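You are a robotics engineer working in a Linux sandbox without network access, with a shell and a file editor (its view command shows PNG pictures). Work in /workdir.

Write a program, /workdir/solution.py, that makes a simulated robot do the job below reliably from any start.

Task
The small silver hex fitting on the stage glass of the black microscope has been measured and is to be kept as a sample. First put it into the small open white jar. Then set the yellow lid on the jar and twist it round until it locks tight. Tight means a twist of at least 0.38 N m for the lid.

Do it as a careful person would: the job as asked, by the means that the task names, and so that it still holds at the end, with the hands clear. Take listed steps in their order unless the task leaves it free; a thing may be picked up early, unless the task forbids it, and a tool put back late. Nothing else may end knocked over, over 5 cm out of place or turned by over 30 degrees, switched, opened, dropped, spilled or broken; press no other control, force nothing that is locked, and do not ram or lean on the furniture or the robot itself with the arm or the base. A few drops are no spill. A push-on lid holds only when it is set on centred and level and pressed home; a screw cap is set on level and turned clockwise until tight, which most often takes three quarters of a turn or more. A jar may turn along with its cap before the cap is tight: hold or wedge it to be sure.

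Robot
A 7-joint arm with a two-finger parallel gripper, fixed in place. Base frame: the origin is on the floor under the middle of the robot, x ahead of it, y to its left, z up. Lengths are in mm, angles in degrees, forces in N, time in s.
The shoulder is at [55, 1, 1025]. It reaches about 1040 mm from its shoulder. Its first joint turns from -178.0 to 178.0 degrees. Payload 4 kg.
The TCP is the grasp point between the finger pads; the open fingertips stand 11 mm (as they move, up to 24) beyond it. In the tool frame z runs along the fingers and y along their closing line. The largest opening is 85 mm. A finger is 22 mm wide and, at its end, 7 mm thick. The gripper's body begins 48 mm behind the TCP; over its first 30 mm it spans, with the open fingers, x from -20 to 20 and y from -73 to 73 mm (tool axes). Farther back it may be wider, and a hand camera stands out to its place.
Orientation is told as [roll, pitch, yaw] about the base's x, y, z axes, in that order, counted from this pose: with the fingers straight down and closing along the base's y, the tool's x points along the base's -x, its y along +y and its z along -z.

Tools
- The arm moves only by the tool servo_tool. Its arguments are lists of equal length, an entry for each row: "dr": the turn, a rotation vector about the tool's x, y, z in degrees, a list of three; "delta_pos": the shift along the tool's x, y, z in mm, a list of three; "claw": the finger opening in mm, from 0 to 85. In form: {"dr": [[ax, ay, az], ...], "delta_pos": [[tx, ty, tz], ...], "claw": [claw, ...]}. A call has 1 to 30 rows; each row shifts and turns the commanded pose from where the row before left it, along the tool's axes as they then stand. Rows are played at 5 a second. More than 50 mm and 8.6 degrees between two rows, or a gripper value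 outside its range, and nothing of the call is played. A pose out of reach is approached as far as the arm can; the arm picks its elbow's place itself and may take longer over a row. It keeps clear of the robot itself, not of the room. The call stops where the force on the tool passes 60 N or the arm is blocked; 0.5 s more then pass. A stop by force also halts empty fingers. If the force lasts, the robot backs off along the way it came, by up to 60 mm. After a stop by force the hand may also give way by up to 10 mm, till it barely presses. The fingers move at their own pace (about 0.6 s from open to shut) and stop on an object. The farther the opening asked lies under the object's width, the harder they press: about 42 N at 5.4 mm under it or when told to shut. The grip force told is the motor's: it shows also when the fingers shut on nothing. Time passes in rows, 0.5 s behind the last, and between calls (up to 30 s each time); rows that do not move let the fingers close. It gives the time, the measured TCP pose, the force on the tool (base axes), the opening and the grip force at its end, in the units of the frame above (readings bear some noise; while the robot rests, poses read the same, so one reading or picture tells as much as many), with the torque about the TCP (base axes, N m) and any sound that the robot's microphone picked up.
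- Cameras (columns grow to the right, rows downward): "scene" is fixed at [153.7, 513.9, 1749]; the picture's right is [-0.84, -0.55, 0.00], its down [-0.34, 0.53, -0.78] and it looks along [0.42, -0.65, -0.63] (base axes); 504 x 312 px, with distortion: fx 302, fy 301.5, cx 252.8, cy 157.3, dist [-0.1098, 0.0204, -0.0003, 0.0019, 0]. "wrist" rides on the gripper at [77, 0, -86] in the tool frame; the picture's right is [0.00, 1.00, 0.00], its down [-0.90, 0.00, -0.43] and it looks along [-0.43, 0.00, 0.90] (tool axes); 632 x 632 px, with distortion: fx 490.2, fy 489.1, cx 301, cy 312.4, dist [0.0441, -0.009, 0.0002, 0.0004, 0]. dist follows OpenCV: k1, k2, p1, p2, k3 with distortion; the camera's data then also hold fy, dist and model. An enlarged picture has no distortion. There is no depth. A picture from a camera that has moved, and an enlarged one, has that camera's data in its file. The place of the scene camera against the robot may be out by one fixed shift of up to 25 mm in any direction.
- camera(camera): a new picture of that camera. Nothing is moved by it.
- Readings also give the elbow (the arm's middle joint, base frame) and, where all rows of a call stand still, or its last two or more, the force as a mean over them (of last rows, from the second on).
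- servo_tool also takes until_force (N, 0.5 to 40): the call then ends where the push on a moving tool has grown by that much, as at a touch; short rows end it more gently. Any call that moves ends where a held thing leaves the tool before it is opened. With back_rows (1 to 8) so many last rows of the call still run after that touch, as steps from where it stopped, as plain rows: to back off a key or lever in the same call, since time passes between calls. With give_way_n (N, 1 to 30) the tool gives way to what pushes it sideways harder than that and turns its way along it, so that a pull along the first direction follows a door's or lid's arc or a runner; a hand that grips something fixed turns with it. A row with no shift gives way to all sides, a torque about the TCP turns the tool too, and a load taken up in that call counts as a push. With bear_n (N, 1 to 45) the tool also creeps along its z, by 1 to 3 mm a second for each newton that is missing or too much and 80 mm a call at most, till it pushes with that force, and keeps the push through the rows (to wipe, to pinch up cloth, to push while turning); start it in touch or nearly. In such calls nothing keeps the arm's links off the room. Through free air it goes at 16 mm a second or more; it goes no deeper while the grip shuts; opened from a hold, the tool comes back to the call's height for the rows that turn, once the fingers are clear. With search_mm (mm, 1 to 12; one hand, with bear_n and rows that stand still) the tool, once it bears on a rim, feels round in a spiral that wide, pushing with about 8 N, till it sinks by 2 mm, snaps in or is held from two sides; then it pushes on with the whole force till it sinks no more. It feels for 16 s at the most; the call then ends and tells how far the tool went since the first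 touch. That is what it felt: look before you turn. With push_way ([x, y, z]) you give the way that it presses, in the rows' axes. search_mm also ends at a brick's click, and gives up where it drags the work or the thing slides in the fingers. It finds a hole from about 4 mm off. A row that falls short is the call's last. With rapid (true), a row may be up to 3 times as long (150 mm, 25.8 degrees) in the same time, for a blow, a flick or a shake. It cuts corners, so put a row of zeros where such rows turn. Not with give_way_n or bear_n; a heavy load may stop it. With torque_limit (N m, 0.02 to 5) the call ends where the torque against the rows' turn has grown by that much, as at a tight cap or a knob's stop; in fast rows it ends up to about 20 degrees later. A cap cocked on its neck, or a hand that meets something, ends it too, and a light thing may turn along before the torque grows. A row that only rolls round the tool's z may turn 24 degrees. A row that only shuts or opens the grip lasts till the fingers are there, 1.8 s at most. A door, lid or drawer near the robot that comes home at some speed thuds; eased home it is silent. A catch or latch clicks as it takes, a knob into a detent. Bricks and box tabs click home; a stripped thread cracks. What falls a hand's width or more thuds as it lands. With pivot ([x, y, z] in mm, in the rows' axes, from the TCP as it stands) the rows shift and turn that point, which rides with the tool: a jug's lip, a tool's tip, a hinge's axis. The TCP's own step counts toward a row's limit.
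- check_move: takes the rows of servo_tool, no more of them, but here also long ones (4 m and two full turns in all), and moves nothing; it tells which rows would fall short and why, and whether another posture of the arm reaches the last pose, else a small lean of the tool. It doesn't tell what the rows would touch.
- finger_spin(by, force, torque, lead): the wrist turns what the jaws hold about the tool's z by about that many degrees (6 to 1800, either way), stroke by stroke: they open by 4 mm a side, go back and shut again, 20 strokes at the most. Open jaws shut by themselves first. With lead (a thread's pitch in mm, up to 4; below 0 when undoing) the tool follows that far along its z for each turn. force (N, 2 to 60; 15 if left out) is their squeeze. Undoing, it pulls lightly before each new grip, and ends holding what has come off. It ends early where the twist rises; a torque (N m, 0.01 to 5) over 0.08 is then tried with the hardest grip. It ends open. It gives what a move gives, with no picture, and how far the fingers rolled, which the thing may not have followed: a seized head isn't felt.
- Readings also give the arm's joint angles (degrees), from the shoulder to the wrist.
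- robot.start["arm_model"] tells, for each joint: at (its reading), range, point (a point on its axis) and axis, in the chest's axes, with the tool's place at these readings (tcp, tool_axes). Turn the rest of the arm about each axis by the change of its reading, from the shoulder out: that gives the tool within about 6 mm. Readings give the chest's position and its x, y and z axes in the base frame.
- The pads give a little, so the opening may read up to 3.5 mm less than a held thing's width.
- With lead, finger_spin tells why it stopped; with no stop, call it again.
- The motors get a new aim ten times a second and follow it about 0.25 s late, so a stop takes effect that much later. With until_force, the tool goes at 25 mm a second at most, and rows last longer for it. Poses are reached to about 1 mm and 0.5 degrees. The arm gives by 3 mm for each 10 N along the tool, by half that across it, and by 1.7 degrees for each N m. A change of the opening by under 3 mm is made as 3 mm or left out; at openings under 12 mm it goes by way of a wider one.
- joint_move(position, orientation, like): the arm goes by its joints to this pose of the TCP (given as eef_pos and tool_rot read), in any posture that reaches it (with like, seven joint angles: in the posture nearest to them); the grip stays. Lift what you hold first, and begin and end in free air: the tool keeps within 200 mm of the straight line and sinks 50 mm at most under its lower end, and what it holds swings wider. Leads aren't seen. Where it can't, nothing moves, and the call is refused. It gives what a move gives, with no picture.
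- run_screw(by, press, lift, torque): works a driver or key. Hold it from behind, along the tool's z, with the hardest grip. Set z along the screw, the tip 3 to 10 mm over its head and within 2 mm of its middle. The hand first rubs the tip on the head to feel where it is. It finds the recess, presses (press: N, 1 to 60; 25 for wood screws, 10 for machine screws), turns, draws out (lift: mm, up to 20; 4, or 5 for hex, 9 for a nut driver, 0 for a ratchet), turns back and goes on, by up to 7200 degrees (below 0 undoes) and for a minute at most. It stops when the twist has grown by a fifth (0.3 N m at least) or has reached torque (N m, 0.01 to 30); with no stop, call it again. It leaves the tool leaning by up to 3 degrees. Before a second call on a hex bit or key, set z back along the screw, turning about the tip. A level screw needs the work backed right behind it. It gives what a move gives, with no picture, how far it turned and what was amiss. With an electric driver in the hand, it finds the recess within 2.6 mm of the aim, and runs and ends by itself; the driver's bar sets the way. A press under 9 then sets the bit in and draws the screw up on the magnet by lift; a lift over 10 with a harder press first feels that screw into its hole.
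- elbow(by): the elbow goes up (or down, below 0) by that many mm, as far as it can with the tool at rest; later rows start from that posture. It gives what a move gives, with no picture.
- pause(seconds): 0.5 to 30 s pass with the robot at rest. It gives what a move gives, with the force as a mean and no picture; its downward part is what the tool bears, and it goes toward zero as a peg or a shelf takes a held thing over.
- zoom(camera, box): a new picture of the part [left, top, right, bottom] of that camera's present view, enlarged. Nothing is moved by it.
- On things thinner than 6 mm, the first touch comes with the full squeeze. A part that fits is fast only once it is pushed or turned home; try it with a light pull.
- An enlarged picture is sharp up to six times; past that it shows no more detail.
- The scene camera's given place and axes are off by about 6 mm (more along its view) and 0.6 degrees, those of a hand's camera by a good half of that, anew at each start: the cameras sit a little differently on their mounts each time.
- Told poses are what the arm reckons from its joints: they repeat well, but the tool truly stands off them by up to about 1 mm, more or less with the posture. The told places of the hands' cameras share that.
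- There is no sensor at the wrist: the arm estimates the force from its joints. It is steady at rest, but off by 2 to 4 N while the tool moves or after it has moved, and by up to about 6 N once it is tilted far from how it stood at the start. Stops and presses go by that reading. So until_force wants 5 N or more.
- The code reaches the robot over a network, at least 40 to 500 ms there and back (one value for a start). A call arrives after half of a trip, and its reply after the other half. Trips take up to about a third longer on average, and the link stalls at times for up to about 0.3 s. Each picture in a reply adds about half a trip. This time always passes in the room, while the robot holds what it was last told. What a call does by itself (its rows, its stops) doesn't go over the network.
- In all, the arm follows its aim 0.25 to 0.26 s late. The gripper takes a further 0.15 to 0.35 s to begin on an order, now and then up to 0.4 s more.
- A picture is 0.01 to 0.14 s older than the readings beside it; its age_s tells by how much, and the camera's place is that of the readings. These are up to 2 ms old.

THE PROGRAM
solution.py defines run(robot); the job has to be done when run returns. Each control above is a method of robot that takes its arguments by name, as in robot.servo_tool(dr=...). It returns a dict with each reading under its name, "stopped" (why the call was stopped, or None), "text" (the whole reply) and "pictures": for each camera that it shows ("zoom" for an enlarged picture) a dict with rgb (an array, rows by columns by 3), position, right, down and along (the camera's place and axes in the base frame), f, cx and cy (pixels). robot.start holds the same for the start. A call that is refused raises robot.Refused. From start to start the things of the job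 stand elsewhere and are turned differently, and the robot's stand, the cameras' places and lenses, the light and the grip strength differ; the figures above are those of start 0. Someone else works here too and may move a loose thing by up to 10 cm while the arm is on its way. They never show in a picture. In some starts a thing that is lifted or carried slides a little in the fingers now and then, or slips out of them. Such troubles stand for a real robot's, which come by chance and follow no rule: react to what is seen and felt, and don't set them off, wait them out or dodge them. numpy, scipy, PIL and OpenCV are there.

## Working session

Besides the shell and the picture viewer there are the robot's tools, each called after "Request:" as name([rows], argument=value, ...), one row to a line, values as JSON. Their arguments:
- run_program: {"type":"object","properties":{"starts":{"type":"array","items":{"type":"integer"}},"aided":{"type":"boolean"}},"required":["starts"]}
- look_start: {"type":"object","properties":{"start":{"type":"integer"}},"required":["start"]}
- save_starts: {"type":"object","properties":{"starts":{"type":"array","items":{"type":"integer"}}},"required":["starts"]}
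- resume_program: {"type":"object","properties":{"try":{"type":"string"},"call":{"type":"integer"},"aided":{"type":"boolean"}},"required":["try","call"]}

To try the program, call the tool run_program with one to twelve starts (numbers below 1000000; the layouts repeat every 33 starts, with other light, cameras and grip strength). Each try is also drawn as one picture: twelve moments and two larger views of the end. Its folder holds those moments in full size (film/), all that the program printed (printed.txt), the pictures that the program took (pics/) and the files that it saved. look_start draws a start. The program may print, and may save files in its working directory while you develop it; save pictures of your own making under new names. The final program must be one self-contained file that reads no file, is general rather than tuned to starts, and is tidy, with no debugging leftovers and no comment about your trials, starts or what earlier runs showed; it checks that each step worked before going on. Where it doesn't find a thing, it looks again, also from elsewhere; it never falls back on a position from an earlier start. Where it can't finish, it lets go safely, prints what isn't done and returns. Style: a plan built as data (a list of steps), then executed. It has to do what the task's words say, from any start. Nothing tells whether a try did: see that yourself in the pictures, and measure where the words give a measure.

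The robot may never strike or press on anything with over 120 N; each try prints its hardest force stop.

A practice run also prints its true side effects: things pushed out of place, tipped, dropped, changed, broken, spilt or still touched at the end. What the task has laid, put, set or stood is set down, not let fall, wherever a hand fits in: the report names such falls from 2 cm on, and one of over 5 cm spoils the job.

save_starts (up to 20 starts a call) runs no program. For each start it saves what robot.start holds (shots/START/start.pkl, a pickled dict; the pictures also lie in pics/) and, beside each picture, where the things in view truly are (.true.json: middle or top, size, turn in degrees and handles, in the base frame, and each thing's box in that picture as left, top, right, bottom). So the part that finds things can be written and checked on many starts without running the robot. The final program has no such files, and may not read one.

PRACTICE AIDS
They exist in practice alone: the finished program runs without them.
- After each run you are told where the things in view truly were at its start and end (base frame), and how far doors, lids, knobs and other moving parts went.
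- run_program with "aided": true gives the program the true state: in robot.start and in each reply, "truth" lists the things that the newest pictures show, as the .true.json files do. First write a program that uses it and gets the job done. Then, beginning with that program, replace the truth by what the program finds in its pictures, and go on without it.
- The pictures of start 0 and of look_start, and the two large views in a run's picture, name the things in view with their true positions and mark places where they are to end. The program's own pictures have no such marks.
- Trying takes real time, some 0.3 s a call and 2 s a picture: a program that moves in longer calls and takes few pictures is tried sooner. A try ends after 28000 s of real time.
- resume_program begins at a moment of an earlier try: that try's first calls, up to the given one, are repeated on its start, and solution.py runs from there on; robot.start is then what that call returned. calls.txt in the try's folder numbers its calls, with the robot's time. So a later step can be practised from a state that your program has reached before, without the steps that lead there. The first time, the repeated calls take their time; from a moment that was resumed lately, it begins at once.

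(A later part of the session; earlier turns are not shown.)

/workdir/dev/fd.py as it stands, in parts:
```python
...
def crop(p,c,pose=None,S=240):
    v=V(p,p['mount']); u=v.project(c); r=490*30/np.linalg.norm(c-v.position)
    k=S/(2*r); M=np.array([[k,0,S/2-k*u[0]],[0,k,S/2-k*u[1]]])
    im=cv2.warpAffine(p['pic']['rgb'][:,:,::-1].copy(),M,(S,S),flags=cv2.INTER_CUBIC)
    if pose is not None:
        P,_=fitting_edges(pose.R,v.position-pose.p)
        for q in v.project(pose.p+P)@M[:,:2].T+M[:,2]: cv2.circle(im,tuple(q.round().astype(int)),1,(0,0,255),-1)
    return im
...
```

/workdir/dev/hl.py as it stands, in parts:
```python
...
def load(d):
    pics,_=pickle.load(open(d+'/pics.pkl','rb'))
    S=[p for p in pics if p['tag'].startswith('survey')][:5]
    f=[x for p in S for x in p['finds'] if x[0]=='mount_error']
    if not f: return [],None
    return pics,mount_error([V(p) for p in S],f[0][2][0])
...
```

```bash
cd /workdir && cat runs/090_start100/printed.txt; head -70 runs/090_start100/calls.txt | cut -c1-160; cmp solution.py runs/090_start100/solution.py && echo same
```

```text
The lid bore a twist of 0.45 N m.
The lid bore a twist of 0.56 N m.
The lid bore a twist of 0.58 N m.
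The fitting is in the jar and the lid is tight.
1 1.4 s servo_tool
2 9.8 s joint_move
3 10.9 s servo_tool
4 11.1 s camera
5 14.7 s joint_move
6 15.8 s servo_tool
7 15.9 s camera
8 20.0 s joint_move
9 21.1 s servo_tool
10 21.3 s camera
11 22.6 s joint_move
12 23.8 s servo_tool
13 23.9 s camera
14 29.2 s joint_move
15 30.3 s servo_tool
16 30.4 s camera
17 36.2 s joint_move
18 41.7 s joint_move
19 42.8 s servo_tool
20 42.9 s camera
21 49.8 s joint_move
22 50.9 s servo_tool
23 51.0 s camera
24 55.6 s joint_move
25 56.8 s servo_tool
26 57.1 s camera
27 67.4 s joint_move
28 68.5 s servo_tool
29 68.6 s camera
30 74.9 s servo_tool
31 78.8 s joint_move
32 79.9 s servo_tool
33 80.1 s camera
34 83.1 s servo_tool
35 84.2 s servo_tool
36 84.3 s camera
37 87.8 s servo_tool
38 89.8 s servo_tool
39 90.7 s servo_tool
40 92.6 s servo_tool
41 95.0 s servo_tool
42 96.5 s servo_tool
43 98.0 s servo_tool
44 99.1 s servo_tool
45 99.3 s camera
46 100.7 s servo_tool
47 102.0 s servo_tool
48 104.9 s joint_move
49 106.3 s joint_move
50 107.4 s servo_tool
51 107.6 s camera
52 110.5 s servo_tool
53 112.7 s joint_move
54 113.7 s servo_tool
55 113.9 s camera
56 116.1 s servo_tool
57 118.0 s servo_tool
58 119.2 s servo_tool
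59 120.1 s servo_tool
60 121.4 s servo_tool
61 128.7 s servo_tool
62 129.8 s servo_tool
63 130.0 s camera
64 131.9 s servo_tool
65 132.9 s servo_tool
66 133.1 s camera
67 136.9 s servo_tool
68 138.2 s servo_tool
69 140.5 s servo_tool
70 141.9 s servo_tool
same
```

```bash
cd /workdir && cat > dev/injar.py <<'E'
import sys,glob,json,numpy as np
from PIL import Image,ImageDraw
tiles=[]
for d in sorted(glob.glob(f'runs/{sys.argv[1]}_start*')):
    c=[]
    for j in sorted(glob.glob(d+'/pics/*_wrist.json')):
        m=json.load(open(j))
        if abs(m['position'][2]-1116)<5 and abs(m['along'][2]+0.90)<0.02: c.append(j)
    print(d,[x.split('/')[-1][:3] for x in c])
    if c:
        im=Image.open(c[0].replace('.json','.png')).convert('RGB')
        im=im.crop((160,20,460,320)); ImageDraw.Draw(im).text((4,4),d.split('/')[-1]+' '+c[0].split('/')[-1][:3],fill=(255,0,0)); tiles.append(im)
W=Image.new('RGB',(1200,300*((len(tiles)+3)//4)))
for k,t in enumerate(tiles): W.paste(t,(300*(k%4),300*(k//4)))
W.save(f'dev/injar_{sys.argv[1]}.png')
E
python dev/injar.py 090
```

```text
runs/090_start100 ['094', '107']
runs/090_start103 ['087', '099']
runs/090_start106 ['088', '100']
runs/090_start109 ['077', '087', '099']
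runs/090_start112 ['076', '090']
runs/090_start115 ['103', '115', '127']
runs/090_start118 ['091', '102', '114']
runs/090_start121 ['116', '139']
runs/090_start124 ['101', '112', '123']
runs/090_start127 ['064', '077']
runs/090_start130 ['061', '075']
runs/090_start131 ['086', '096', '119']
```

View /workdir/dev/injar_090.png

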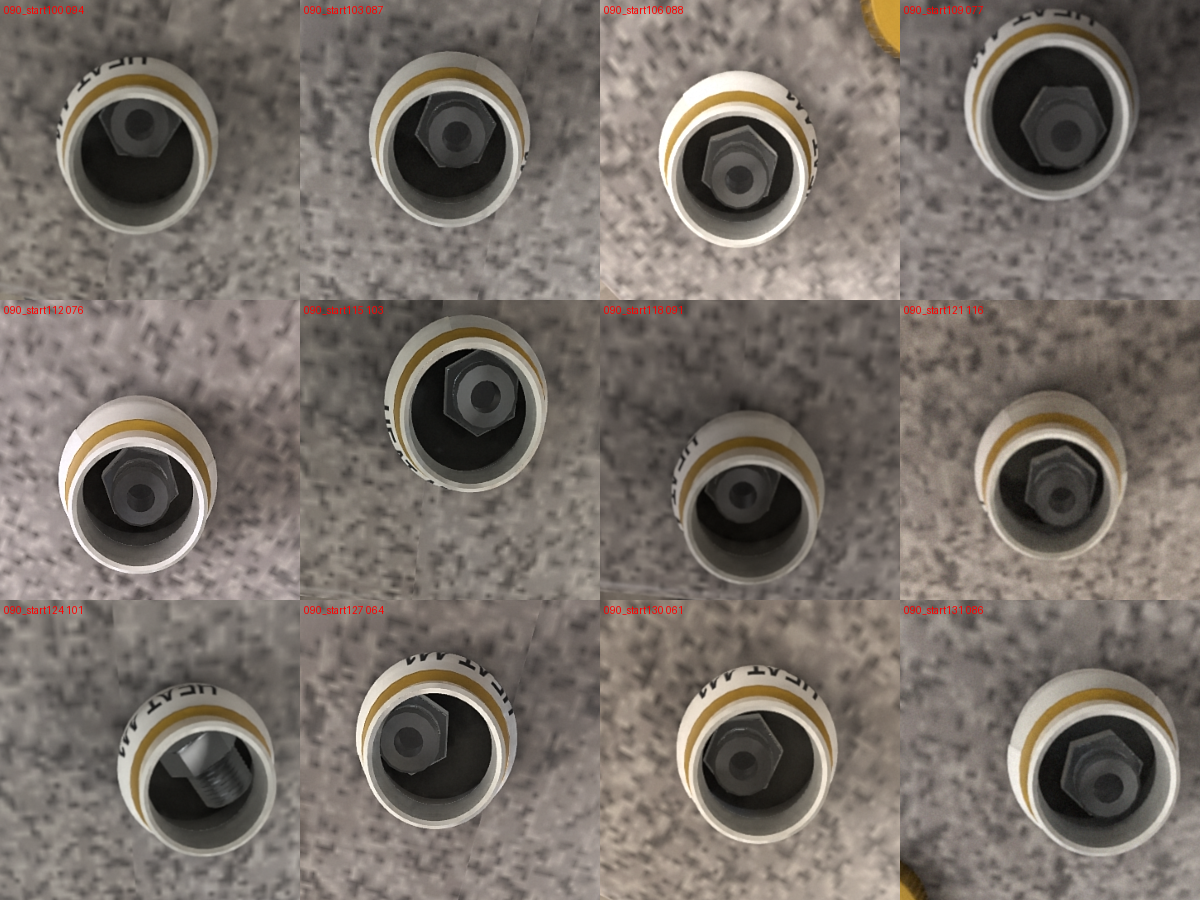

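Request:
run_program(starts=[132,134,135,137,140,143,146,149,152,155,158,161])

```text
start 132: the program ran to its end; ended at 396 s after 230 calls; force stops 0; side effects: none; picture: runs/091_start132/film.png
truly, at the start (base frame, mm): hex fitting middle [668.0, -235.0, 1155.0], turned 179.0 degrees; yellow-lidded specimen jar middle [479.0, 144.0, 943.0], turned 160.0 degrees; measuring microscope lamp dial middle [541.0, -90.0, 978.0], turned to 180.0 degrees (shut 0.0, open 180.0); lid middle [550.0, 220.0, 921.0], turned -90.0 degrees; measuring microscope stage middle [690.0, -201.0, 1114.0], slid to 0.0 (shut -20.0, open 20.0); measuring microscope cross slide middle [689.0, -200.0, 1062.0], slid to 0.0 (shut -20.0, open 20.0)
truly, at the end (base frame, mm): yellow-lidded specimen jar middle [479.0, 144.0, 943.0], turned -36.0 degrees; lid middle [479.0, 144.0, 968.0], turned -123.0 degrees; third counter unit shallow drawer middle [630.0, 155.0, 766.0], slid to 0.0 (shut 0.0, open 394.0); micrometer case middle [650.0, 420.0, 926.0], turned -90.0 degrees; measuring microscope cross slide middle [689.0, -200.0, 1062.0], slid to 0.0 (shut -20.0, open 20.0); outside micrometer middle [650.0, 415.0, 935.0], turned -90.0 degrees; measuring microscope stage middle [690.0, -201.0, 1114.0], slid to 0.0 (shut -20.0, open 20.0)
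truly, parts that move: measuring microscope lamp dial turns from 0 (shut) to 180 (open) degrees: 180 at the start, 180 to 180 on the way, 180 at the end; measuring microscope stage slides from -20 (shut) to 20 (open) mm: 0 at the start, 0 to 0 on the way, 0 at the end; measuring microscope cross slide slides from -20 (shut) to 20 (open) mm: 0 at the start, 0 to 0 on the way, 0 at the end; measuring microscope head slides from 0 (shut) to 40 (open) mm: 10 at the start, 10 to 10 on the way, 10 at the end; measuring microscope front feed screw turns from -3600 (shut) to 3600 (open) degrees: 0 at the start, 0 to 0 on the way, 0 at the end; third counter unit shallow drawer slides from 0 (shut) to 394 (open) mm: 0 at the start, 0 to 0 on the way, 0 at the end; measuring microscope side feed screw turns from -3600 (shut) to 3600 (open) degrees: 0 at the start, 0 to 0 on the way, 0 at the end; fourth counter unit shallow drawer slides from 0 (shut) to 394 (open) mm: 0 at the start, 0 to 0 on the way, 0 at the end
make room round the jar: the jar is not where it was
wedge the jar: the arm did not get there (stopped in row 7: the held thing left the tool; the commanded pose is now the measured one)
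The lid bore a twist of 0.47 N m.
The lid bore a twist of 0.56 N m.
The lid bore a twist of 0.51 N m.
The fitting is in the jar and the lid is tight.

start 134: the program ran to its end; ended at 350 s after 198 calls; force stops 0; side effects: none; picture: runs/091_start134/film.png
truly, at the start (base frame, mm): hex fitting middle [328.0, -718.0, 1155.0], turned -107.0 degrees; yellow-lidded specimen jar middle [424.0, -482.0, 943.0], turned 18.0 degrees
truly, at the end (base frame, mm): yellow-lidded specimen jar middle [430.0, -474.0, 943.0], turned 27.0 degrees; lid middle [430.0, -474.0, 968.0], turned 61.0 degrees; measuring microscope lamp dial middle [354.0, -552.0, 978.0], turned to 180.0 degrees (shut 0.0, open 180.0); measuring microscope cross slide middle [381.0, -735.0, 1062.0], slid to 0.0 (shut -20.0, open 20.0); measuring microscope stage middle [381.0, -736.0, 1114.0], slid to 0.0 (shut -20.0, open 20.0); measuring microscope front feed screw middle [220.0, -662.0, 1062.0], turned to 0.0 degrees (shut -3600.0, open 3600.0); instrument case middle [759.0, -632.0, 944.0], turned -135.0 degrees; micrometer case middle [781.0, -257.0, 926.0], turned -135.0 degrees
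truly, parts that move: measuring microscope lamp dial turns from 0 (shut) to 180 (open) degrees: 180 at the start, 180 to 180 on the way, 180 at the end; third counter unit shallow drawer slides from 0 (shut) to 394 (open) mm: 0 at the start, 0 to 0 on the way, 0 at the end; measuring microscope cross slide slides from -20 (shut) to 20 (open) mm: 0 at the start, 0 to 0 on the way, 0 at the end; measuring microscope stage slides from -20 (shut) to 20 (open) mm: 0 at the start, 0 to 0 on the way, 0 at the end; measuring microscope front feed screw turns from -3600 (shut) to 3600 (open) degrees: 0 at the start, 0 to 0 on the way, 0 at the end; measuring microscope head slides from 0 (shut) to 40 (open) mm: 10 at the start, 10 to 10 on the way, 10 at the end; measuring microscope side feed screw turns from -3600 (shut) to 3600 (open) degrees: 0 at the start, 0 to 0 on the way, 0 at the end; fourth counter unit shallow drawer slides from 0 (shut) to 394 (open) mm: 0 at the start, 0 to 0 on the way, 0 at the end
The lid bore a twist of 0.51 N m.
The lid bore a twist of 0.57 N m.
The lid bore a twist of 0.53 N m.
The fitting is in the jar and the lid is tight.

start 135: the program ran to its end; ended at 435 s after 239 calls; force stops 0; side effects: none; picture: runs/091_start135/film.png
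truly, at the start (base frame, mm): hex fitting middle [629.0, -194.0, 1155.0], turned 86.0 degrees; yellow-lidded specimen jar middle [475.0, 177.0, 943.0], turned 128.0 degrees; lid middle [367.0, 270.0, 921.0], turned -90.0 degrees; outside micrometer middle [467.0, 465.0, 935.0], turned -90.0 degrees; micrometer case middle [467.0, 470.0, 926.0], turned -90.0 degrees; instrument case middle [667.0, 390.0, 927.0], turned -93.0 degrees; measuring microscope lamp dial middle [441.0, -40.0, 978.0], turned to 180.0 degrees (shut 0.0, open 180.0); instrument case middle [717.0, 190.0, 944.0], turned -90.0 degrees; third counter unit shallow drawer middle [530.0, 205.0, 766.0], slid to 0.0 (shut 0.0, open 394.0)
truly, at the end (base frame, mm): yellow-lidded specimen jar middle [477.0, 177.0, 943.0], turned -92.0 degrees; lid middle [477.0, 177.0, 968.0], turned 150.0 degrees; measuring microscope lamp dial middle [441.0, -40.0, 978.0], turned to 180.0 degrees (shut 0.0, open 180.0); instrument case middle [717.0, 190.0, 944.0], turned -90.0 degrees; micrometer case middle [467.0, 470.0, 926.0], turned -90.0 degrees; outside micrometer middle [467.0, 465.0, 935.0], turned -90.0 degrees; third counter unit shallow drawer middle [530.0, 205.0, 766.0], slid to 0.0 (shut 0.0, open 394.0); instrument case middle [667.0, 390.0, 927.0], turned -93.0 degrees; measuring microscope cross slide middle [589.0, -150.0, 1062.0], slid to 0.0 (shut -20.0, open 20.0); measuring microscope stage middle [590.0, -151.0, 1114.0], slid to 0.0 (shut -20.0, open 20.0); measuring microscope front feed screw middle [424.0, -213.0, 1062.0], turned to 0.0 degrees (shut -3600.0, open 3600.0)
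truly, parts that move: measuring microscope lamp dial turns from 0 (shut) to 180 (open) degrees: 180 at the start, 180 to 180 on the way, 180 at the end; third counter unit shallow drawer slides from 0 (shut) to 394 (open) mm: 0 at the start, 0 to 0 on the way, 0 at the end; measuring microscope head slides from 0 (shut) to 40 (open) mm: 10 at the start, 10 to 10 on the way, 10 at the end; measuring microscope stage slides from -20 (shut) to 20 (open) mm: 0 at the start, 0 to 0 on the way, 0 at the end; measuring microscope front feed screw turns from -3600 (shut) to 3600 (open) degrees: 0 at the start, 0 to 0 on the way, 0 at the end; measuring microscope cross slide slides from -20 (shut) to 20 (open) mm: 0 at the start, 0 to 0 on the way, 0 at the end; measuring microscope focus screw turns from 0 (shut) to 1440 (open) degrees: 360 at the start, 360 to 360 on the way, 360 at the end; measuring microscope side feed screw turns from -3600 (shut) to 3600 (open) degrees: 0 at the start, 0 to 0 on the way, 0 at the end
take the fitting: the fitting is not as it was
shift the fitting to where it can be taken: the fitting is not as it was
put the fitting into the jar: the jar is not where it was
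The lid bore a twist of 0.45 N m.
The lid bore a twist of 0.56 N m.
The lid bore a twist of 0.55 N m.
The fitting is in the jar and the lid is tight.

start 137: the program ran to its end; ended at 434 s after 265 calls; force stops 1, the hardest at 60 N; side effects: none; picture: runs/091_start137/film.png
truly, at the start (base frame, mm): hex fitting middle [706.0, -202.0, 1155.0], turned 80.0 degrees; yellow-lidded specimen jar middle [769.0, 34.0, 943.0], turned 45.0 degrees; measuring microscope lamp dial middle [591.0, -140.0, 978.0], turned to 180.0 degrees (shut 0.0, open 180.0); lid middle [550.0, 256.0, 921.0], turned -90.0 degrees; measuring microscope front feed screw middle [574.0, -313.0, 1062.0], turned to 0.0 degrees (shut -3600.0, open 3600.0); measuring microscope stage middle [740.0, -251.0, 1114.0], slid to 0.0 (shut -20.0, open 20.0)
truly, at the end (base frame, mm): yellow-lidded specimen jar middle [766.0, 36.0, 943.0], turned 148.0 degrees; lid middle [766.0, 36.0, 968.0], turned 124.0 degrees; instrument case middle [900.0, 176.0, 944.0], turned -90.0 degrees; measuring microscope stage middle [740.0, -251.0, 1114.0], slid to 0.0 (shut -20.0, open 20.0); measuring microscope front feed screw middle [574.0, -313.0, 1062.0], turned to 0.0 degrees (shut -3600.0, open 3600.0); measuring microscope head middle [785.0, -250.0, 1423.0], slid to 10.0 (shut 0.0, open 40.0)
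truly, parts that move: measuring microscope lamp dial turns from 0 (shut) to 180 (open) degrees: 180 at the start, 180 to 180 on the way, 180 at the end; measuring microscope front feed screw turns from -3600 (shut) to 3600 (open) degrees: 0 at the start, 0 to 0 on the way, 0 at the end; measuring microscope stage slides from -20 (shut) to 20 (open) mm: 0 at the start, 0 to 0 on the way, 0 at the end; measuring microscope head slides from 0 (shut) to 40 (open) mm: 10 at the start, 10 to 10 on the way, 10 at the end; measuring microscope cross slide slides from -20 (shut) to 20 (open) mm: 0 at the start, 0 to 0 on the way, 0 at the end; third counter unit shallow drawer slides from 0 (shut) to 394 (open) mm: 0 at the start, 0 to 0 on the way, 0 at the end; measuring microscope side feed screw turns from -3600 (shut) to 3600 (open) degrees: 0 at the start, 0 to 0 on the way, 0 at the end
make room round the jar: the fingers did not shut on the jar
put the fitting into the jar: the jar is not where it was
The lid bore a twist of 0.42 N m.
The lid bore a twist of 0.56 N m.
twist the lid tight: the push on the lid's edge grew too hard
The lid bore a twist of 0.57 N m.
The fitting is in the jar and the lid is tight.

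start 140: the program ran to its end; ended at 473 s after 232 calls; force stops 0; side effects: none; picture: runs/091_start140/film.png
truly, at the start (base frame, mm): hex fitting middle [710.0, -298.0, 1155.0], turned 161.0 degrees; yellow-lidded specimen jar middle [691.0, 162.0, 943.0], turned 26.0 degrees; lid middle [500.0, 163.0, 921.0], turned -90.0 degrees; measuring microscope lamp dial middle [541.0, -190.0, 978.0], turned to 180.0 degrees (shut 0.0, open 180.0); measuring microscope front feed screw middle [524.0, -363.0, 1062.0], turned to 0.0 degrees (shut -3600.0, open 3600.0); third counter unit shallow drawer middle [630.0, 55.0, 766.0], slid to 0.0 (shut 0.0, open 394.0)
truly, at the end (base frame, mm): yellow-lidded specimen jar middle [691.0, 161.0, 943.0], turned 63.0 degrees; lid middle [691.0, 161.0, 968.0], turned 50.0 degrees; instrument case middle [850.0, 83.0, 944.0], turned -90.0 degrees; instrument case middle [800.0, 283.0, 927.0], turned -93.0 degrees; micrometer case middle [600.0, 363.0, 926.0], turned -90.0 degrees; outside micrometer middle [600.0, 358.0, 935.0], turned -90.0 degrees; measuring microscope lamp dial middle [541.0, -190.0, 978.0], turned to 180.0 degrees (shut 0.0, open 180.0); measuring microscope cross slide middle [689.0, -300.0, 1062.0], slid to 0.0 (shut -20.0, open 20.0); measuring microscope stage middle [690.0, -301.0, 1114.0], slid to 0.0 (shut -20.0, open 20.0); digital indicator plunger middle [760.0, 540.0, 1021.0], slid to -0.0 (shut 0.0, open 30.0)
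truly, parts that move: measuring microscope lamp dial turns from 0 (shut) to 180 (open) degrees: 180 at the start, 180 to 180 on the way, 180 at the end; measuring microscope front feed screw turns from -3600 (shut) to 3600 (open) degrees: 0 at the start, 0 to 0 on the way, 0 at the end; third counter unit shallow drawer slides from 0 (shut) to 394 (open) mm: 0 at the start, 0 to 0 on the way, 0 at the end; measuring microscope head slides from 0 (shut) to 40 (open) mm: 10 at the start, 10 to 10 on the way, 10 at the end; measuring microscope stage slides from -20 (shut) to 20 (open) mm: 0 at the start, 0 to 0 on the way, 0 at the end; measuring microscope cross slide slides from -20 (shut) to 20 (open) mm: 0 at the start, 0 to 0 on the way, 0 at the end; measuring microscope side feed screw turns from -3600 (shut) to 3600 (open) degrees: 0 at the start, 0 to 0 on the way, 0 at the end; fourth counter unit shallow drawer slides from 0 (shut) to 394 (open) mm: 0 at the start, 0 to 0 on the way, 0 at the end
The lid bore a twist of 0.33 N m.
The lid bore a twist of 0.36 N m.
The lid bore a twist of 0.47 N m.
The lid bore a twist of 0.49 N m.
The lid bore a twist of 0.51 N m.
The fitting is in the jar and the lid is tight.

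start 143: the program ran to its end; ended at 305 s after 175 calls; force stops 0; side effects: none; picture: runs/091_start143/film.png
truly, at the start (base frame, mm): hex fitting middle [595.0, -196.0, 1155.0], turned -46.0 degrees; yellow-lidded specimen jar middle [631.0, 239.0, 943.0], turned 155.0 degrees; measuring microscope lamp dial middle [491.0, -140.0, 978.0], turned to 180.0 degrees (shut 0.0, open 180.0); measuring microscope stage middle [640.0, -251.0, 1114.0], slid to 0.0 (shut -20.0, open 20.0); measuring microscope front feed screw middle [474.0, -313.0, 1062.0], turned to 0.0 degrees (shut -3600.0, open 3600.0); measuring microscope cross slide middle [639.0, -250.0, 1062.0], slid to 0.0 (shut -20.0, open 20.0); measuring microscope head middle [685.0, -250.0, 1423.0], slid to 10.0 (shut 0.0, open 40.0); lid middle [450.0, 268.0, 921.0], turned -90.0 degrees; third counter unit shallow drawer middle [580.0, 105.0, 766.0], slid to 0.0 (shut 0.0, open 394.0)
truly, at the end (base frame, mm): yellow-lidded specimen jar middle [630.0, 239.0, 943.0], turned -91.0 degrees; lid middle [630.0, 239.0, 968.0], turned 129.0 degrees; instrument case middle [800.0, 188.0, 944.0], turned -90.0 degrees; instrument case middle [750.0, 387.0, 927.0], turned -93.0 degrees; micrometer case middle [550.0, 468.0, 926.0], turned -90.0 degrees; outside micrometer middle [550.0, 463.0, 935.0], turned -90.0 degrees; third counter unit shallow drawer middle [580.0, 105.0, 766.0], slid to 0.0 (shut 0.0, open 394.0); measuring microscope lamp dial middle [491.0, -140.0, 978.0], turned to 180.0 degrees (shut 0.0, open 180.0); digital indicator head middle [747.0, 589.0, 1079.0], slid to 60.0 (shut 0.0, open 60.0); digital indicator cord middle [946.0, 457.0, 986.0];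 digital indicator plug middle [988.0, 435.0, 1180.0], turned -90.0 degrees
truly, parts that move: measuring microscope lamp dial turns from 0 (shut) to 180 (open) degrees: 180 at the start, 180 to 180 on the way, 180 at the end; measuring microscope stage slides from -20 (shut) to 20 (open) mm: 0 at the start, 0 to 0 on the way, 0 at the end; measuring microscope front feed screw turns from -3600 (shut) to 3600 (open) degrees: 0 at the start, 0 to 0 on the way, 0 at the end; measuring microscope cross slide slides from -20 (shut) to 20 (open) mm: 0 at the start, 0 to 0 on the way, 0 at the end; measuring microscope head slides from 0 (shut) to 40 (open) mm: 10 at the start, 10 to 10 on the way, 10 at the end; third counter unit shallow drawer slides from 0 (shut) to 394 (open) mm: 0 at the start, 0 to 0 on the way, 0 at the end; measuring microscope side feed screw turns from -3600 (shut) to 3600 (open) degrees: 0 at the start, 0 to 0 on the way, 0 at the end; fourth counter unit shallow drawer slides from 0 (shut) to 394 (open) mm: 0 at the start, 0 to 0 on the way, 0 at the end
The lid bore a twist of 0.46 N m.
The lid bore a twist of 0.52 N m.
The lid bore a twist of 0.57 N m.
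The fitting is in the jar and the lid is tight.

start 146: the program ran to its end; ended at 462 s after 221 calls; force stops 0; side effects: none; picture: runs/091_start146/film.png
truly, at the start (base frame, mm): hex fitting middle [589.0, -322.0, 1155.0], turned 87.0 degrees; yellow-lidded specimen jar middle [596.0, -83.0, 943.0], turned 110.0 degrees; measuring microscope lamp dial middle [441.0, -240.0, 978.0], turned to 180.0 degrees (shut 0.0, open 180.0); measuring microscope stage middle [590.0, -351.0, 1114.0], slid to 0.0 (shut -20.0, open 20.0); lid middle [400.0, 112.0, 921.0], turned -90.0 degrees; measuring microscope cross slide middle [589.0, -350.0, 1062.0], slid to 0.0 (shut -20.0, open 20.0); instrument case middle [750.0, 32.0, 944.0], turned -90.0 degrees; measuring microscope front feed screw middle [424.0, -413.0, 1062.0], turned to 0.0 degrees (shut -3600.0, open 3600.0); instrument case middle [700.0, 232.0, 927.0], turned -93.0 degrees; measuring microscope head middle [635.0, -350.0, 1423.0], slid to 10.0 (shut 0.0, open 40.0); micrometer case middle [500.0, 312.0, 926.0], turned -90.0 degrees; outside micrometer middle [500.0, 307.0, 935.0], turned -90.0 degrees
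truly, at the end (base frame, mm): yellow-lidded specimen jar middle [597.0, -82.0, 943.0], turned 179.0 degrees; lid middle [597.0, -82.0, 968.0], turned 82.0 degrees; instrument case middle [750.0, 32.0, 944.0], turned -90.0 degrees; measuring microscope lamp dial middle [441.0, -240.0, 978.0], turned to 180.0 degrees (shut 0.0, open 180.0); measuring microscope cross slide middle [589.0, -350.0, 1062.0], slid to 0.0 (shut -20.0, open 20.0); measuring microscope stage middle [590.0, -351.0, 1114.0], slid to 0.0 (shut -20.0, open 20.0); instrument case middle [700.0, 232.0, 927.0], turned -93.0 degrees; measuring microscope front feed screw middle [424.0, -413.0, 1062.0], turned to 0.0 degrees (shut -3600.0, open 3600.0); micrometer case middle [500.0, 312.0, 926.0], turned -90.0 degrees; outside micrometer middle [500.0, 307.0, 935.0], turned -90.0 degrees
truly, parts that move: measuring microscope lamp dial turns from 0 (shut) to 180 (open) degrees: 180 at the start, 180 to 180 on the way, 180 at the end; measuring microscope stage slides from -20 (shut) to 20 (open) mm: 0 at the start, 0 to 0 on the way, 0 at the end; measuring microscope cross slide slides from -20 (shut) to 20 (open) mm: 0 at the start, 0 to 0 on the way, 0 at the end; measuring microscope front feed screw turns from -3600 (shut) to 3600 (open) degrees: 0 at the start, 0 to 0 on the way, 0 at the end; measuring microscope head slides from 0 (shut) to 40 (open) mm: 10 at the start, 10 to 10 on the way, 10 at the end; third counter unit shallow drawer slides from 0 (shut) to 394 (open) mm: 0 at the start, 0 to 0 on the way, 0 at the end; measuring microscope side feed screw turns from -3600 (shut) to 3600 (open) degrees: 0 at the start, 0 to 0 on the way, 0 at the end; fourth counter unit shallow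 drawer slides from 0 (shut) to 394 (open) mm: 0 at the start, 0 to 0 on the way, 0 at the end
put the fitting into the jar: the arm did not get there (stopped in row 3: the held thing left the tool; the commanded pose is now the measured one)
The lid bore a twist of 0.44 N m.
The lid bore a twist of 0.49 N m.
The lid bore a twist of 0.55 N m.
The fitting is in the jar and the lid is tight.

start 149: the program ran to its end; ended at 586 s after 264 calls; force stops 2, the hardest at 60 N; side effects: none; picture: runs/091_start149/film.png
truly, at the start (base frame, mm): hex fitting middle [363.0, -659.0, 1155.0], turned -140.0 degrees; yellow-lidded specimen jar middle [559.0, -317.0, 943.0], turned -10.0 degrees; lid middle [470.0, -159.0, 921.0], turned -135.0 degrees; outside micrometer middle [678.0, -92.0, 935.0], turned -135.0 degrees; micrometer case middle [682.0, -88.0, 926.0], turned -135.0 degrees; measuring microscope lamp dial middle [319.0, -446.0, 978.0], turned to 180.0 degrees (shut 0.0, open 180.0)
truly, at the end (base frame, mm): yellow-lidded specimen jar middle [561.0, -316.0, 943.0], turned 33.0 degrees; lid middle [561.0, -316.0, 968.0], turned 9.0 degrees; instrument case middle [661.0, -463.0, 944.0], turned -135.0 degrees; instrument case middle [767.0, -286.0, 927.0], turned -138.0 degrees; micrometer case middle [682.0, -88.0, 926.0], turned -135.0 degrees; outside micrometer middle [678.0, -92.0, 935.0], turned -135.0 degrees; measuring microscope cross slide middle [346.0, -629.0, 1062.0], slid to 0.0 (shut -20.0, open 20.0); measuring microscope stage middle [346.0, -630.0, 1114.0], slid to 0.0 (shut -20.0, open 20.0); measuring microscope front feed screw middle [185.0, -556.0, 1062.0], turned to 0.0 degrees (shut -3600.0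, open 3600.0)
truly, parts that move: measuring microscope lamp dial turns from 0 (shut) to 180 (open) degrees: 180 at the start, 180 to 180 on the way, 180 at the end; measuring microscope front feed screw turns from -3600 (shut) to 3600 (open) degrees: 0 at the start, 0 to 0 on the way, 0 at the end; measuring microscope head slides from 0 (shut) to 40 (open) mm: 10 at the start, 10 to 10 on the way, 10 at the end; measuring microscope stage slides from -20 (shut) to 20 (open) mm: 0 at the start, 0 to 0 on the way, 0 at the end; third counter unit shallow drawer slides from 0 (shut) to 394 (open) mm: 0 at the start, 0 to 0 on the way, 0 at the end; measuring microscope cross slide slides from -20 (shut) to 20 (open) mm: 0 at the start, 0 to 0 on the way, 0 at the end; measuring microscope side feed screw turns from -3600 (shut) to 3600 (open) degrees: 0 at the start, 0 to 0 on the way, 0 at the end; fourth counter unit shallow drawer slides from 0 (shut) to 394 (open) mm: 0 at the start, 0 to 0 on the way, 0 at the end
put the fitting into the jar: the jar is not where it was
The lid bore a twist of 0.47 N m.
twist the lid tight: the push on the lid's edge grew too hard
twist the lid tight: the push on the lid's edge grew too hard
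The lid bore a twist of 0.40 N m.
The lid bore a twist of 0.54 N m.
The lid bore a twist of 0.56 N m.
The fitting is in the jar and the lid is tight.

start 152: the program ran to its end; ended at 379 s after 197 calls; force stops 0; side effects: none; picture: runs/091_start152/film.png
truly, at the start (base frame, mm): hex fitting middle [754.0, 35.0, 1155.0], turned -176.0 degrees; yellow-lidded specimen jar middle [622.0, 175.0, 943.0], turned -63.0 degrees; measuring microscope lamp dial middle [623.0, 0.0, 978.0], turned to 180.0 degrees (shut 0.0, open 180.0); measuring microscope front feed screw middle [733.0, -134.0, 1062.0], turned to 0.0 degrees (shut -3600.0, open 3600.0); measuring microscope stage middle [807.0, 28.0, 1114.0], slid to 0.0 (shut -20.0, open 20.0); measuring microscope cross slide middle [806.0, 27.0, 1062.0], slid to 0.0 (shut -20.0, open 20.0); lid middle [325.0, 241.0, 921.0], turned -45.0 degrees
truly, at the end (base frame, mm): yellow-lidded specimen jar middle [606.0, 189.0, 943.0], turned 73.0 degrees; lid middle [606.0, 189.0, 968.0], turned -165.0 degrees; instrument case middle [629.0, 432.0, 944.0], turned -45.0 degrees; measuring microscope cross slide middle [806.0, 27.0, 1062.0], slid to 0.0 (shut -20.0, open 20.0); measuring microscope stage middle [807.0, 28.0, 1114.0], slid to 0.0 (shut -20.0, open 20.0); measuring microscope front feed screw middle [733.0, -134.0, 1062.0], turned to 0.0 degrees (shut -3600.0, open 3600.0); instrument case middle [452.0, 538.0, 927.0], turned -48.0 degrees; micrometer case middle [254.0, 453.0, 926.0], turned -45.0 degrees
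truly, parts that move: measuring microscope lamp dial turns from 0 (shut) to 180 (open) degrees: 180 at the start, 180 to 180 on the way, 180 at the end; measuring microscope front feed screw turns from -3600 (shut) to 3600 (open) degrees: 0 at the start, 0 to 0 on the way, 0 at the end; measuring microscope stage slides from -20 (shut) to 20 (open) mm: 0 at the start, 0 to 0 on the way, 0 at the end; measuring microscope cross slide slides from -20 (shut) to 20 (open) mm: 0 at the start, 0 to 0 on the way, 0 at the end; measuring microscope head slides from 0 (shut) to 40 (open) mm: 10 at the start, 10 to 10 on the way, 10 at the end; third counter unit shallow drawer slides from 0 (shut) to 394 (open) mm: 0 at the start, 0 to 0 on the way, 0 at the end; measuring microscope side feed screw turns from -3600 (shut) to 3600 (open) degrees: 0 at the start, 0 to 0 on the way, 0 at the end; fourth counter unit shallow drawer slides from 0 (shut) to 394 (open) mm: 0 at the start, 0 to 0 on the way, 0 at the end
The lid bore a twist of 0.47 N m.
The lid bore a twist of 0.45 N m.
The lid bore a twist of 0.47 N m.
The fitting is in the jar and the lid is tight.

start 155: the program ran to its end; ended at 497 s after 273 calls; force stops 0; side effects: none; picture: runs/091_start155/film.png
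truly, at the start (base frame, mm): hex fitting middle [736.0, -191.0, 1155.0], turned -17.0 degrees; yellow-lidded specimen jar middle [505.0, -47.0, 943.0], turned -93.0 degrees; measuring microscope lamp dial middle [591.0, -140.0, 978.0], turned to 180.0 degrees (shut 0.0, open 180.0); lid middle [550.0, 139.0, 921.0], turned -90.0 degrees; measuring microscope front feed screw middle [574.0, -313.0, 1062.0], turned to 0.0 degrees (shut -3600.0, open 3600.0); measuring microscope stage middle [740.0, -251.0, 1114.0], slid to 0.0 (shut -20.0, open 20.0); measuring microscope cross slide middle [739.0, -250.0, 1062.0], slid to 0.0 (shut -20.0, open 20.0)
truly, at the end (base frame, mm): yellow-lidded specimen jar middle [521.0, -30.0, 943.0], turned 46.0 degrees; lid middle [521.0, -30.0, 968.0], turned 156.0 degrees; measuring microscope lamp dial middle [591.0, -140.0, 978.0], turned to 180.0 degrees (shut 0.0, open 180.0); measuring microscope front feed screw middle [574.0, -313.0, 1062.0], turned to 0.0 degrees (shut -3600.0, open 3600.0); measuring microscope cross slide middle [739.0, -250.0, 1062.0], slid to 0.0 (shut -20.0, open 20.0); measuring microscope stage middle [740.0, -251.0, 1114.0], slid to 0.0 (shut -20.0, open 20.0); micrometer case middle [650.0, 339.0, 926.0], turned -90.0 degrees; instrument case middle [900.0, 59.0, 944.0], turned -90.0 degrees
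truly, parts that move: measuring microscope lamp dial turns from 0 (shut) to 180 (open) degrees: 180 at the start, 180 to 180 on the way, 180 at the end; measuring microscope front feed screw turns from -3600 (shut) to 3600 (open) degrees: 0 at the start, 0 to 0 on the way, 0 at the end; measuring microscope stage slides from -20 (shut) to 20 (open) mm: 0 at the start, 0 to 0 on the way, 0 at the end; measuring microscope cross slide slides from -20 (shut) to 20 (open) mm: 0 at the start, 0 to 0 on the way, 0 at the end; measuring microscope head slides from 0 (shut) to 40 (open) mm: 10 at the start, 10 to 10 on the way, 10 at the end; third counter unit shallow drawer slides from 0 (shut) to 394 (open) mm: 0 at the start, 0 to 0 on the way, 0 at the end; measuring microscope side feed screw turns from -3600 (shut) to 3600 (open) degrees: 0 at the start, 0 to 0 on the way, 0 at the end
make room round the jar: the jar is not where it was
put the fitting into the jar: the arm did not get there (stopped in row 17: the held thing left the tool; the commanded pose is now the measured one)
take the fitting: the arm did not get there (stopped in row 3: the held thing left the tool; the commanded pose is now the measured one)
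The lid bore a twist of 0.52 N m.
The lid bore a twist of 0.53 N m.
The lid bore a twist of 0.50 N m.
The fitting is in the jar and the lid is tight.

start 158: the program ran to its end; ended at 405 s after 204 calls; force stops 0; side effects: none; picture: runs/091_start158/film.png
truly, at the start (base frame, mm): hex fitting middle [724.0, -268.0, 1155.0], turned 177.0 degrees; yellow-lidded specimen jar middle [506.0, -100.0, 943.0], turned -66.0 degrees; measuring microscope lamp dial middle [541.0, -190.0, 978.0], turned to 180.0 degrees (shut 0.0, open 180.0); lid middle [471.0, 120.0, 921.0], turned -90.0 degrees; measuring microscope front feed screw middle [524.0, -363.0, 1062.0], turned to 0.0 degrees (shut -3600.0, open 3600.0); measuring microscope stage middle [690.0, -301.0, 1114.0], slid to 0.0 (shut -20.0, open 20.0); measuring microscope cross slide middle [689.0, -300.0, 1062.0], slid to 0.0 (shut -20.0, open 20.0); instrument case middle [821.0, 40.0, 944.0], turned -90.0 degrees; third counter unit shallow drawer middle [630.0, 55.0, 766.0], slid to 0.0 (shut 0.0, open 394.0); measuring microscope head middle [735.0, -300.0, 1423.0], slid to 10.0 (shut 0.0, open 40.0)
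truly, at the end (base frame, mm): yellow-lidded specimen jar middle [508.0, -79.0, 943.0], turned 82.0 degrees; lid middle [508.0, -79.0, 968.0], turned -131.0 degrees; measuring microscope lamp dial middle [541.0, -190.0, 978.0], turned to 180.0 degrees (shut 0.0, open 180.0); measuring microscope front feed screw middle [524.0, -363.0, 1062.0], turned to 0.0 degrees (shut -3600.0, open 3600.0); measuring microscope cross slide middle [689.0, -300.0, 1062.0], slid to 0.0 (shut -20.0, open 20.0); measuring microscope stage middle [690.0, -301.0, 1114.0], slid to 0.0 (shut -20.0, open 20.0); third counter unit shallow drawer middle [630.0, 55.0, 766.0], slid to 0.0 (shut 0.0, open 394.0); instrument case middle [821.0, 40.0, 944.0], turned -90.0 degrees
truly, parts that move: measuring microscope lamp dial turns from 0 (shut) to 180 (open) degrees: 180 at the start, 180 to 180 on the way, 180 at the end; measuring microscope front feed screw turns from -3600 (shut) to 3600 (open) degrees: 0 at the start, 0 to 0 on the way, 0 at the end; measuring microscope stage slides from -20 (shut) to 20 (open) mm: 0 at the start, 0 to 0 on the way, 0 at the end; measuring microscope cross slide slides from -20 (shut) to 20 (open) mm: 0 at the start, 0 to 0 on the way, 0 at the end; third counter unit shallow drawer slides from 0 (shut) to 394 (open) mm: 0 at the start, 0 to 0 on the way, 0 at the end; measuring microscope head slides from 0 (shut) to 40 (open) mm: 10 at the start, 10 to 10 on the way, 10 at the end; fourth counter unit shallow drawer slides from 0 (shut) to 394 (open) mm: 0 at the start, 0 to 0 on the way, 0 at the end; measuring microscope focus screw turns from 0 (shut) to 1440 (open) degrees: 360 at the start, 360 to 360 on the way, 360 at the end
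make room round the jar: the jar is not where it was
The lid bore a twist of 0.58 N m.
The lid bore a twist of 0.52 N m.
The lid bore a twist of 0.59 N m.
The fitting is in the jar and the lid is tight.

start 161: the program ran to its end; ended at 485 s after 275 calls; force stops 3, the hardest at 60 N; side effects: none; picture: runs/091_start161/film.png
truly, at the start (base frame, mm): hex fitting middle [768.0, 40.0, 1155.0], turned 116.0 degrees; yellow-lidded specimen jar middle [578.0, 225.0, 943.0], turned 66.0 degrees; measuring microscope lamp dial middle [552.0, 0.0, 978.0], turned to 180.0 degrees (shut 0.0, open 180.0); measuring microscope front feed screw middle [662.0, -134.0, 1062.0], turned to 0.0 degrees (shut -3600.0, open 3600.0); measuring microscope stage middle [736.0, 28.0, 1114.0], slid to 0.0 (shut -20.0, open 20.0); measuring microscope cross slide middle [735.0, 27.0, 1062.0], slid to 0.0 (shut -20.0, open 20.0); lid middle [332.0, 163.0, 921.0], turned -45.0 degrees; measuring microscope head middle [767.0, 60.0, 1423.0], slid to 10.0 (shut 0.0, open 40.0); measuring microscope side feed screw middle [926.0, -158.0, 1124.0], turned to 0.0 degrees (shut -3600.0, open 3600.0)
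truly, at the end (base frame, mm): yellow-lidded specimen jar middle [581.0, 226.0, 943.0], turned 131.0 degrees; lid middle [581.0, 226.0, 968.0], turned 135.0 degrees; instrument case middle [636.0, 353.0, 944.0], turned -45.0 degrees; instrument case middle [460.0, 460.0, 927.0], turned -48.0 degrees; measuring microscope cross slide middle [735.0, 27.0, 1062.0], slid to 0.0 (shut -20.0, open 20.0); measuring microscope stage middle [736.0, 28.0, 1114.0], slid to 0.0 (shut -20.0, open 20.0); third counter unit shallow drawer middle [442.0, 237.0, 766.0], slid to 0.0 (shut 0.0, open 394.0); micrometer case middle [262.0, 375.0, 926.0], turned -45.0 degrees; outside micrometer middle [265.0, 371.0, 935.0], turned -45.0 degrees; measuring microscope front feed screw middle [662.0, -134.0, 1062.0], turned to 0.0 degrees (shut -3600.0, open 3600.0)
truly, parts that move: measuring microscope lamp dial turns from 0 (shut) to 180 (open) degrees: 180 at the start, 180 to 180 on the way, 180 at the end; measuring microscope front feed screw turns from -3600 (shut) to 3600 (open) degrees: 0 at the start, 0 to 0 on the way, 0 at the end; measuring microscope stage slides from -20 (shut) to 20 (open) mm: 0 at the start, 0 to 0 on the way, 0 at the end; measuring microscope cross slide slides from -20 (shut) to 20 (open) mm: 0 at the start, 0 to 0 on the way, 0 at the end; measuring microscope head slides from 0 (shut) to 40 (open) mm: 10 at the start, 10 to 10 on the way, 10 at the end; measuring microscope side feed screw turns from -3600 (shut) to 3600 (open) degrees: 0 at the start, 0 to 0 on the way, 0 at the end; digital indicator data button slides from 0 (shut) to 3 (open) mm: -0 at the start, -0 to -0 on the way, -0 at the end; digital indicator power button slides from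 0 (shut) to 3 (open) mm: -0 at the start, -0 to -0 on the way, -0 at the end
make room round the jar: the fingers did not shut on the jar
The lid bore a twist of 0.49 N m.
twist the lid tight: the push on the lid's edge grew too hard
twist the lid tight: the push on the lid's edge grew too hard
twist the lid tight: the push on the lid's edge grew too hard
The lid bore a twist of 0.54 N m.
The lid bore a twist of 0.49 N m.
The fitting is in the jar and the lid is tight.
```

```bash
cd /workdir && cat > dev/injar.py <<'E'
import sys,glob,json,numpy as np
from PIL import Image,ImageDraw
tiles=[]
for d in sorted(glob.glob(f'runs/{sys.argv[1]}_start*')):
    c=[]
    for j in sorted(glob.glob(d+'/pics/*_wrist.json')):
        m=json.load(open(j))
        if abs(m['position'][2]-1116)<5 and abs(m['along'][2]+0.90)<0.02: c.append(j)
    print(d,[x.split('/')[-1][:3] for x in c])
    for j in c:
        im=Image.open(j.replace('.json','.png')).convert('RGB')
        im=im.crop((150,0,490,340)).resize((200,200)); ImageDraw.Draw(im).text((4,4),d.split('start')[-1]+' '+j.split('/')[-1][:3],fill=(255,0,0)); tiles.append(im)
n=7
W=Image.new('RGB',(200*n,200*((len(tiles)+n-1)//n)))
for k,t in enumerate(tiles): W.paste(t,(200*(k%n),200*(k//n)))
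W.save(f'dev/injar_{sys.argv[1]}.png')
E
python dev/injar.py 091
```

```text
runs/091_start132 ['109', '122']
runs/091_start134 ['088', '101']
runs/091_start135 ['052', '071', '115', '144', '155']
runs/091_start137 ['121', '150', '162']
runs/091_start140 ['087', '099']
runs/091_start143 ['060', '072']
runs/091_start146 ['091', '124', '135']
runs/091_start149 ['069', '080', '092']
runs/091_start152 ['088', '100']
runs/091_start155 ['117', '145', '176', '187']
runs/091_start158 ['102', '114']
runs/091_start161 ['107', '138']
```

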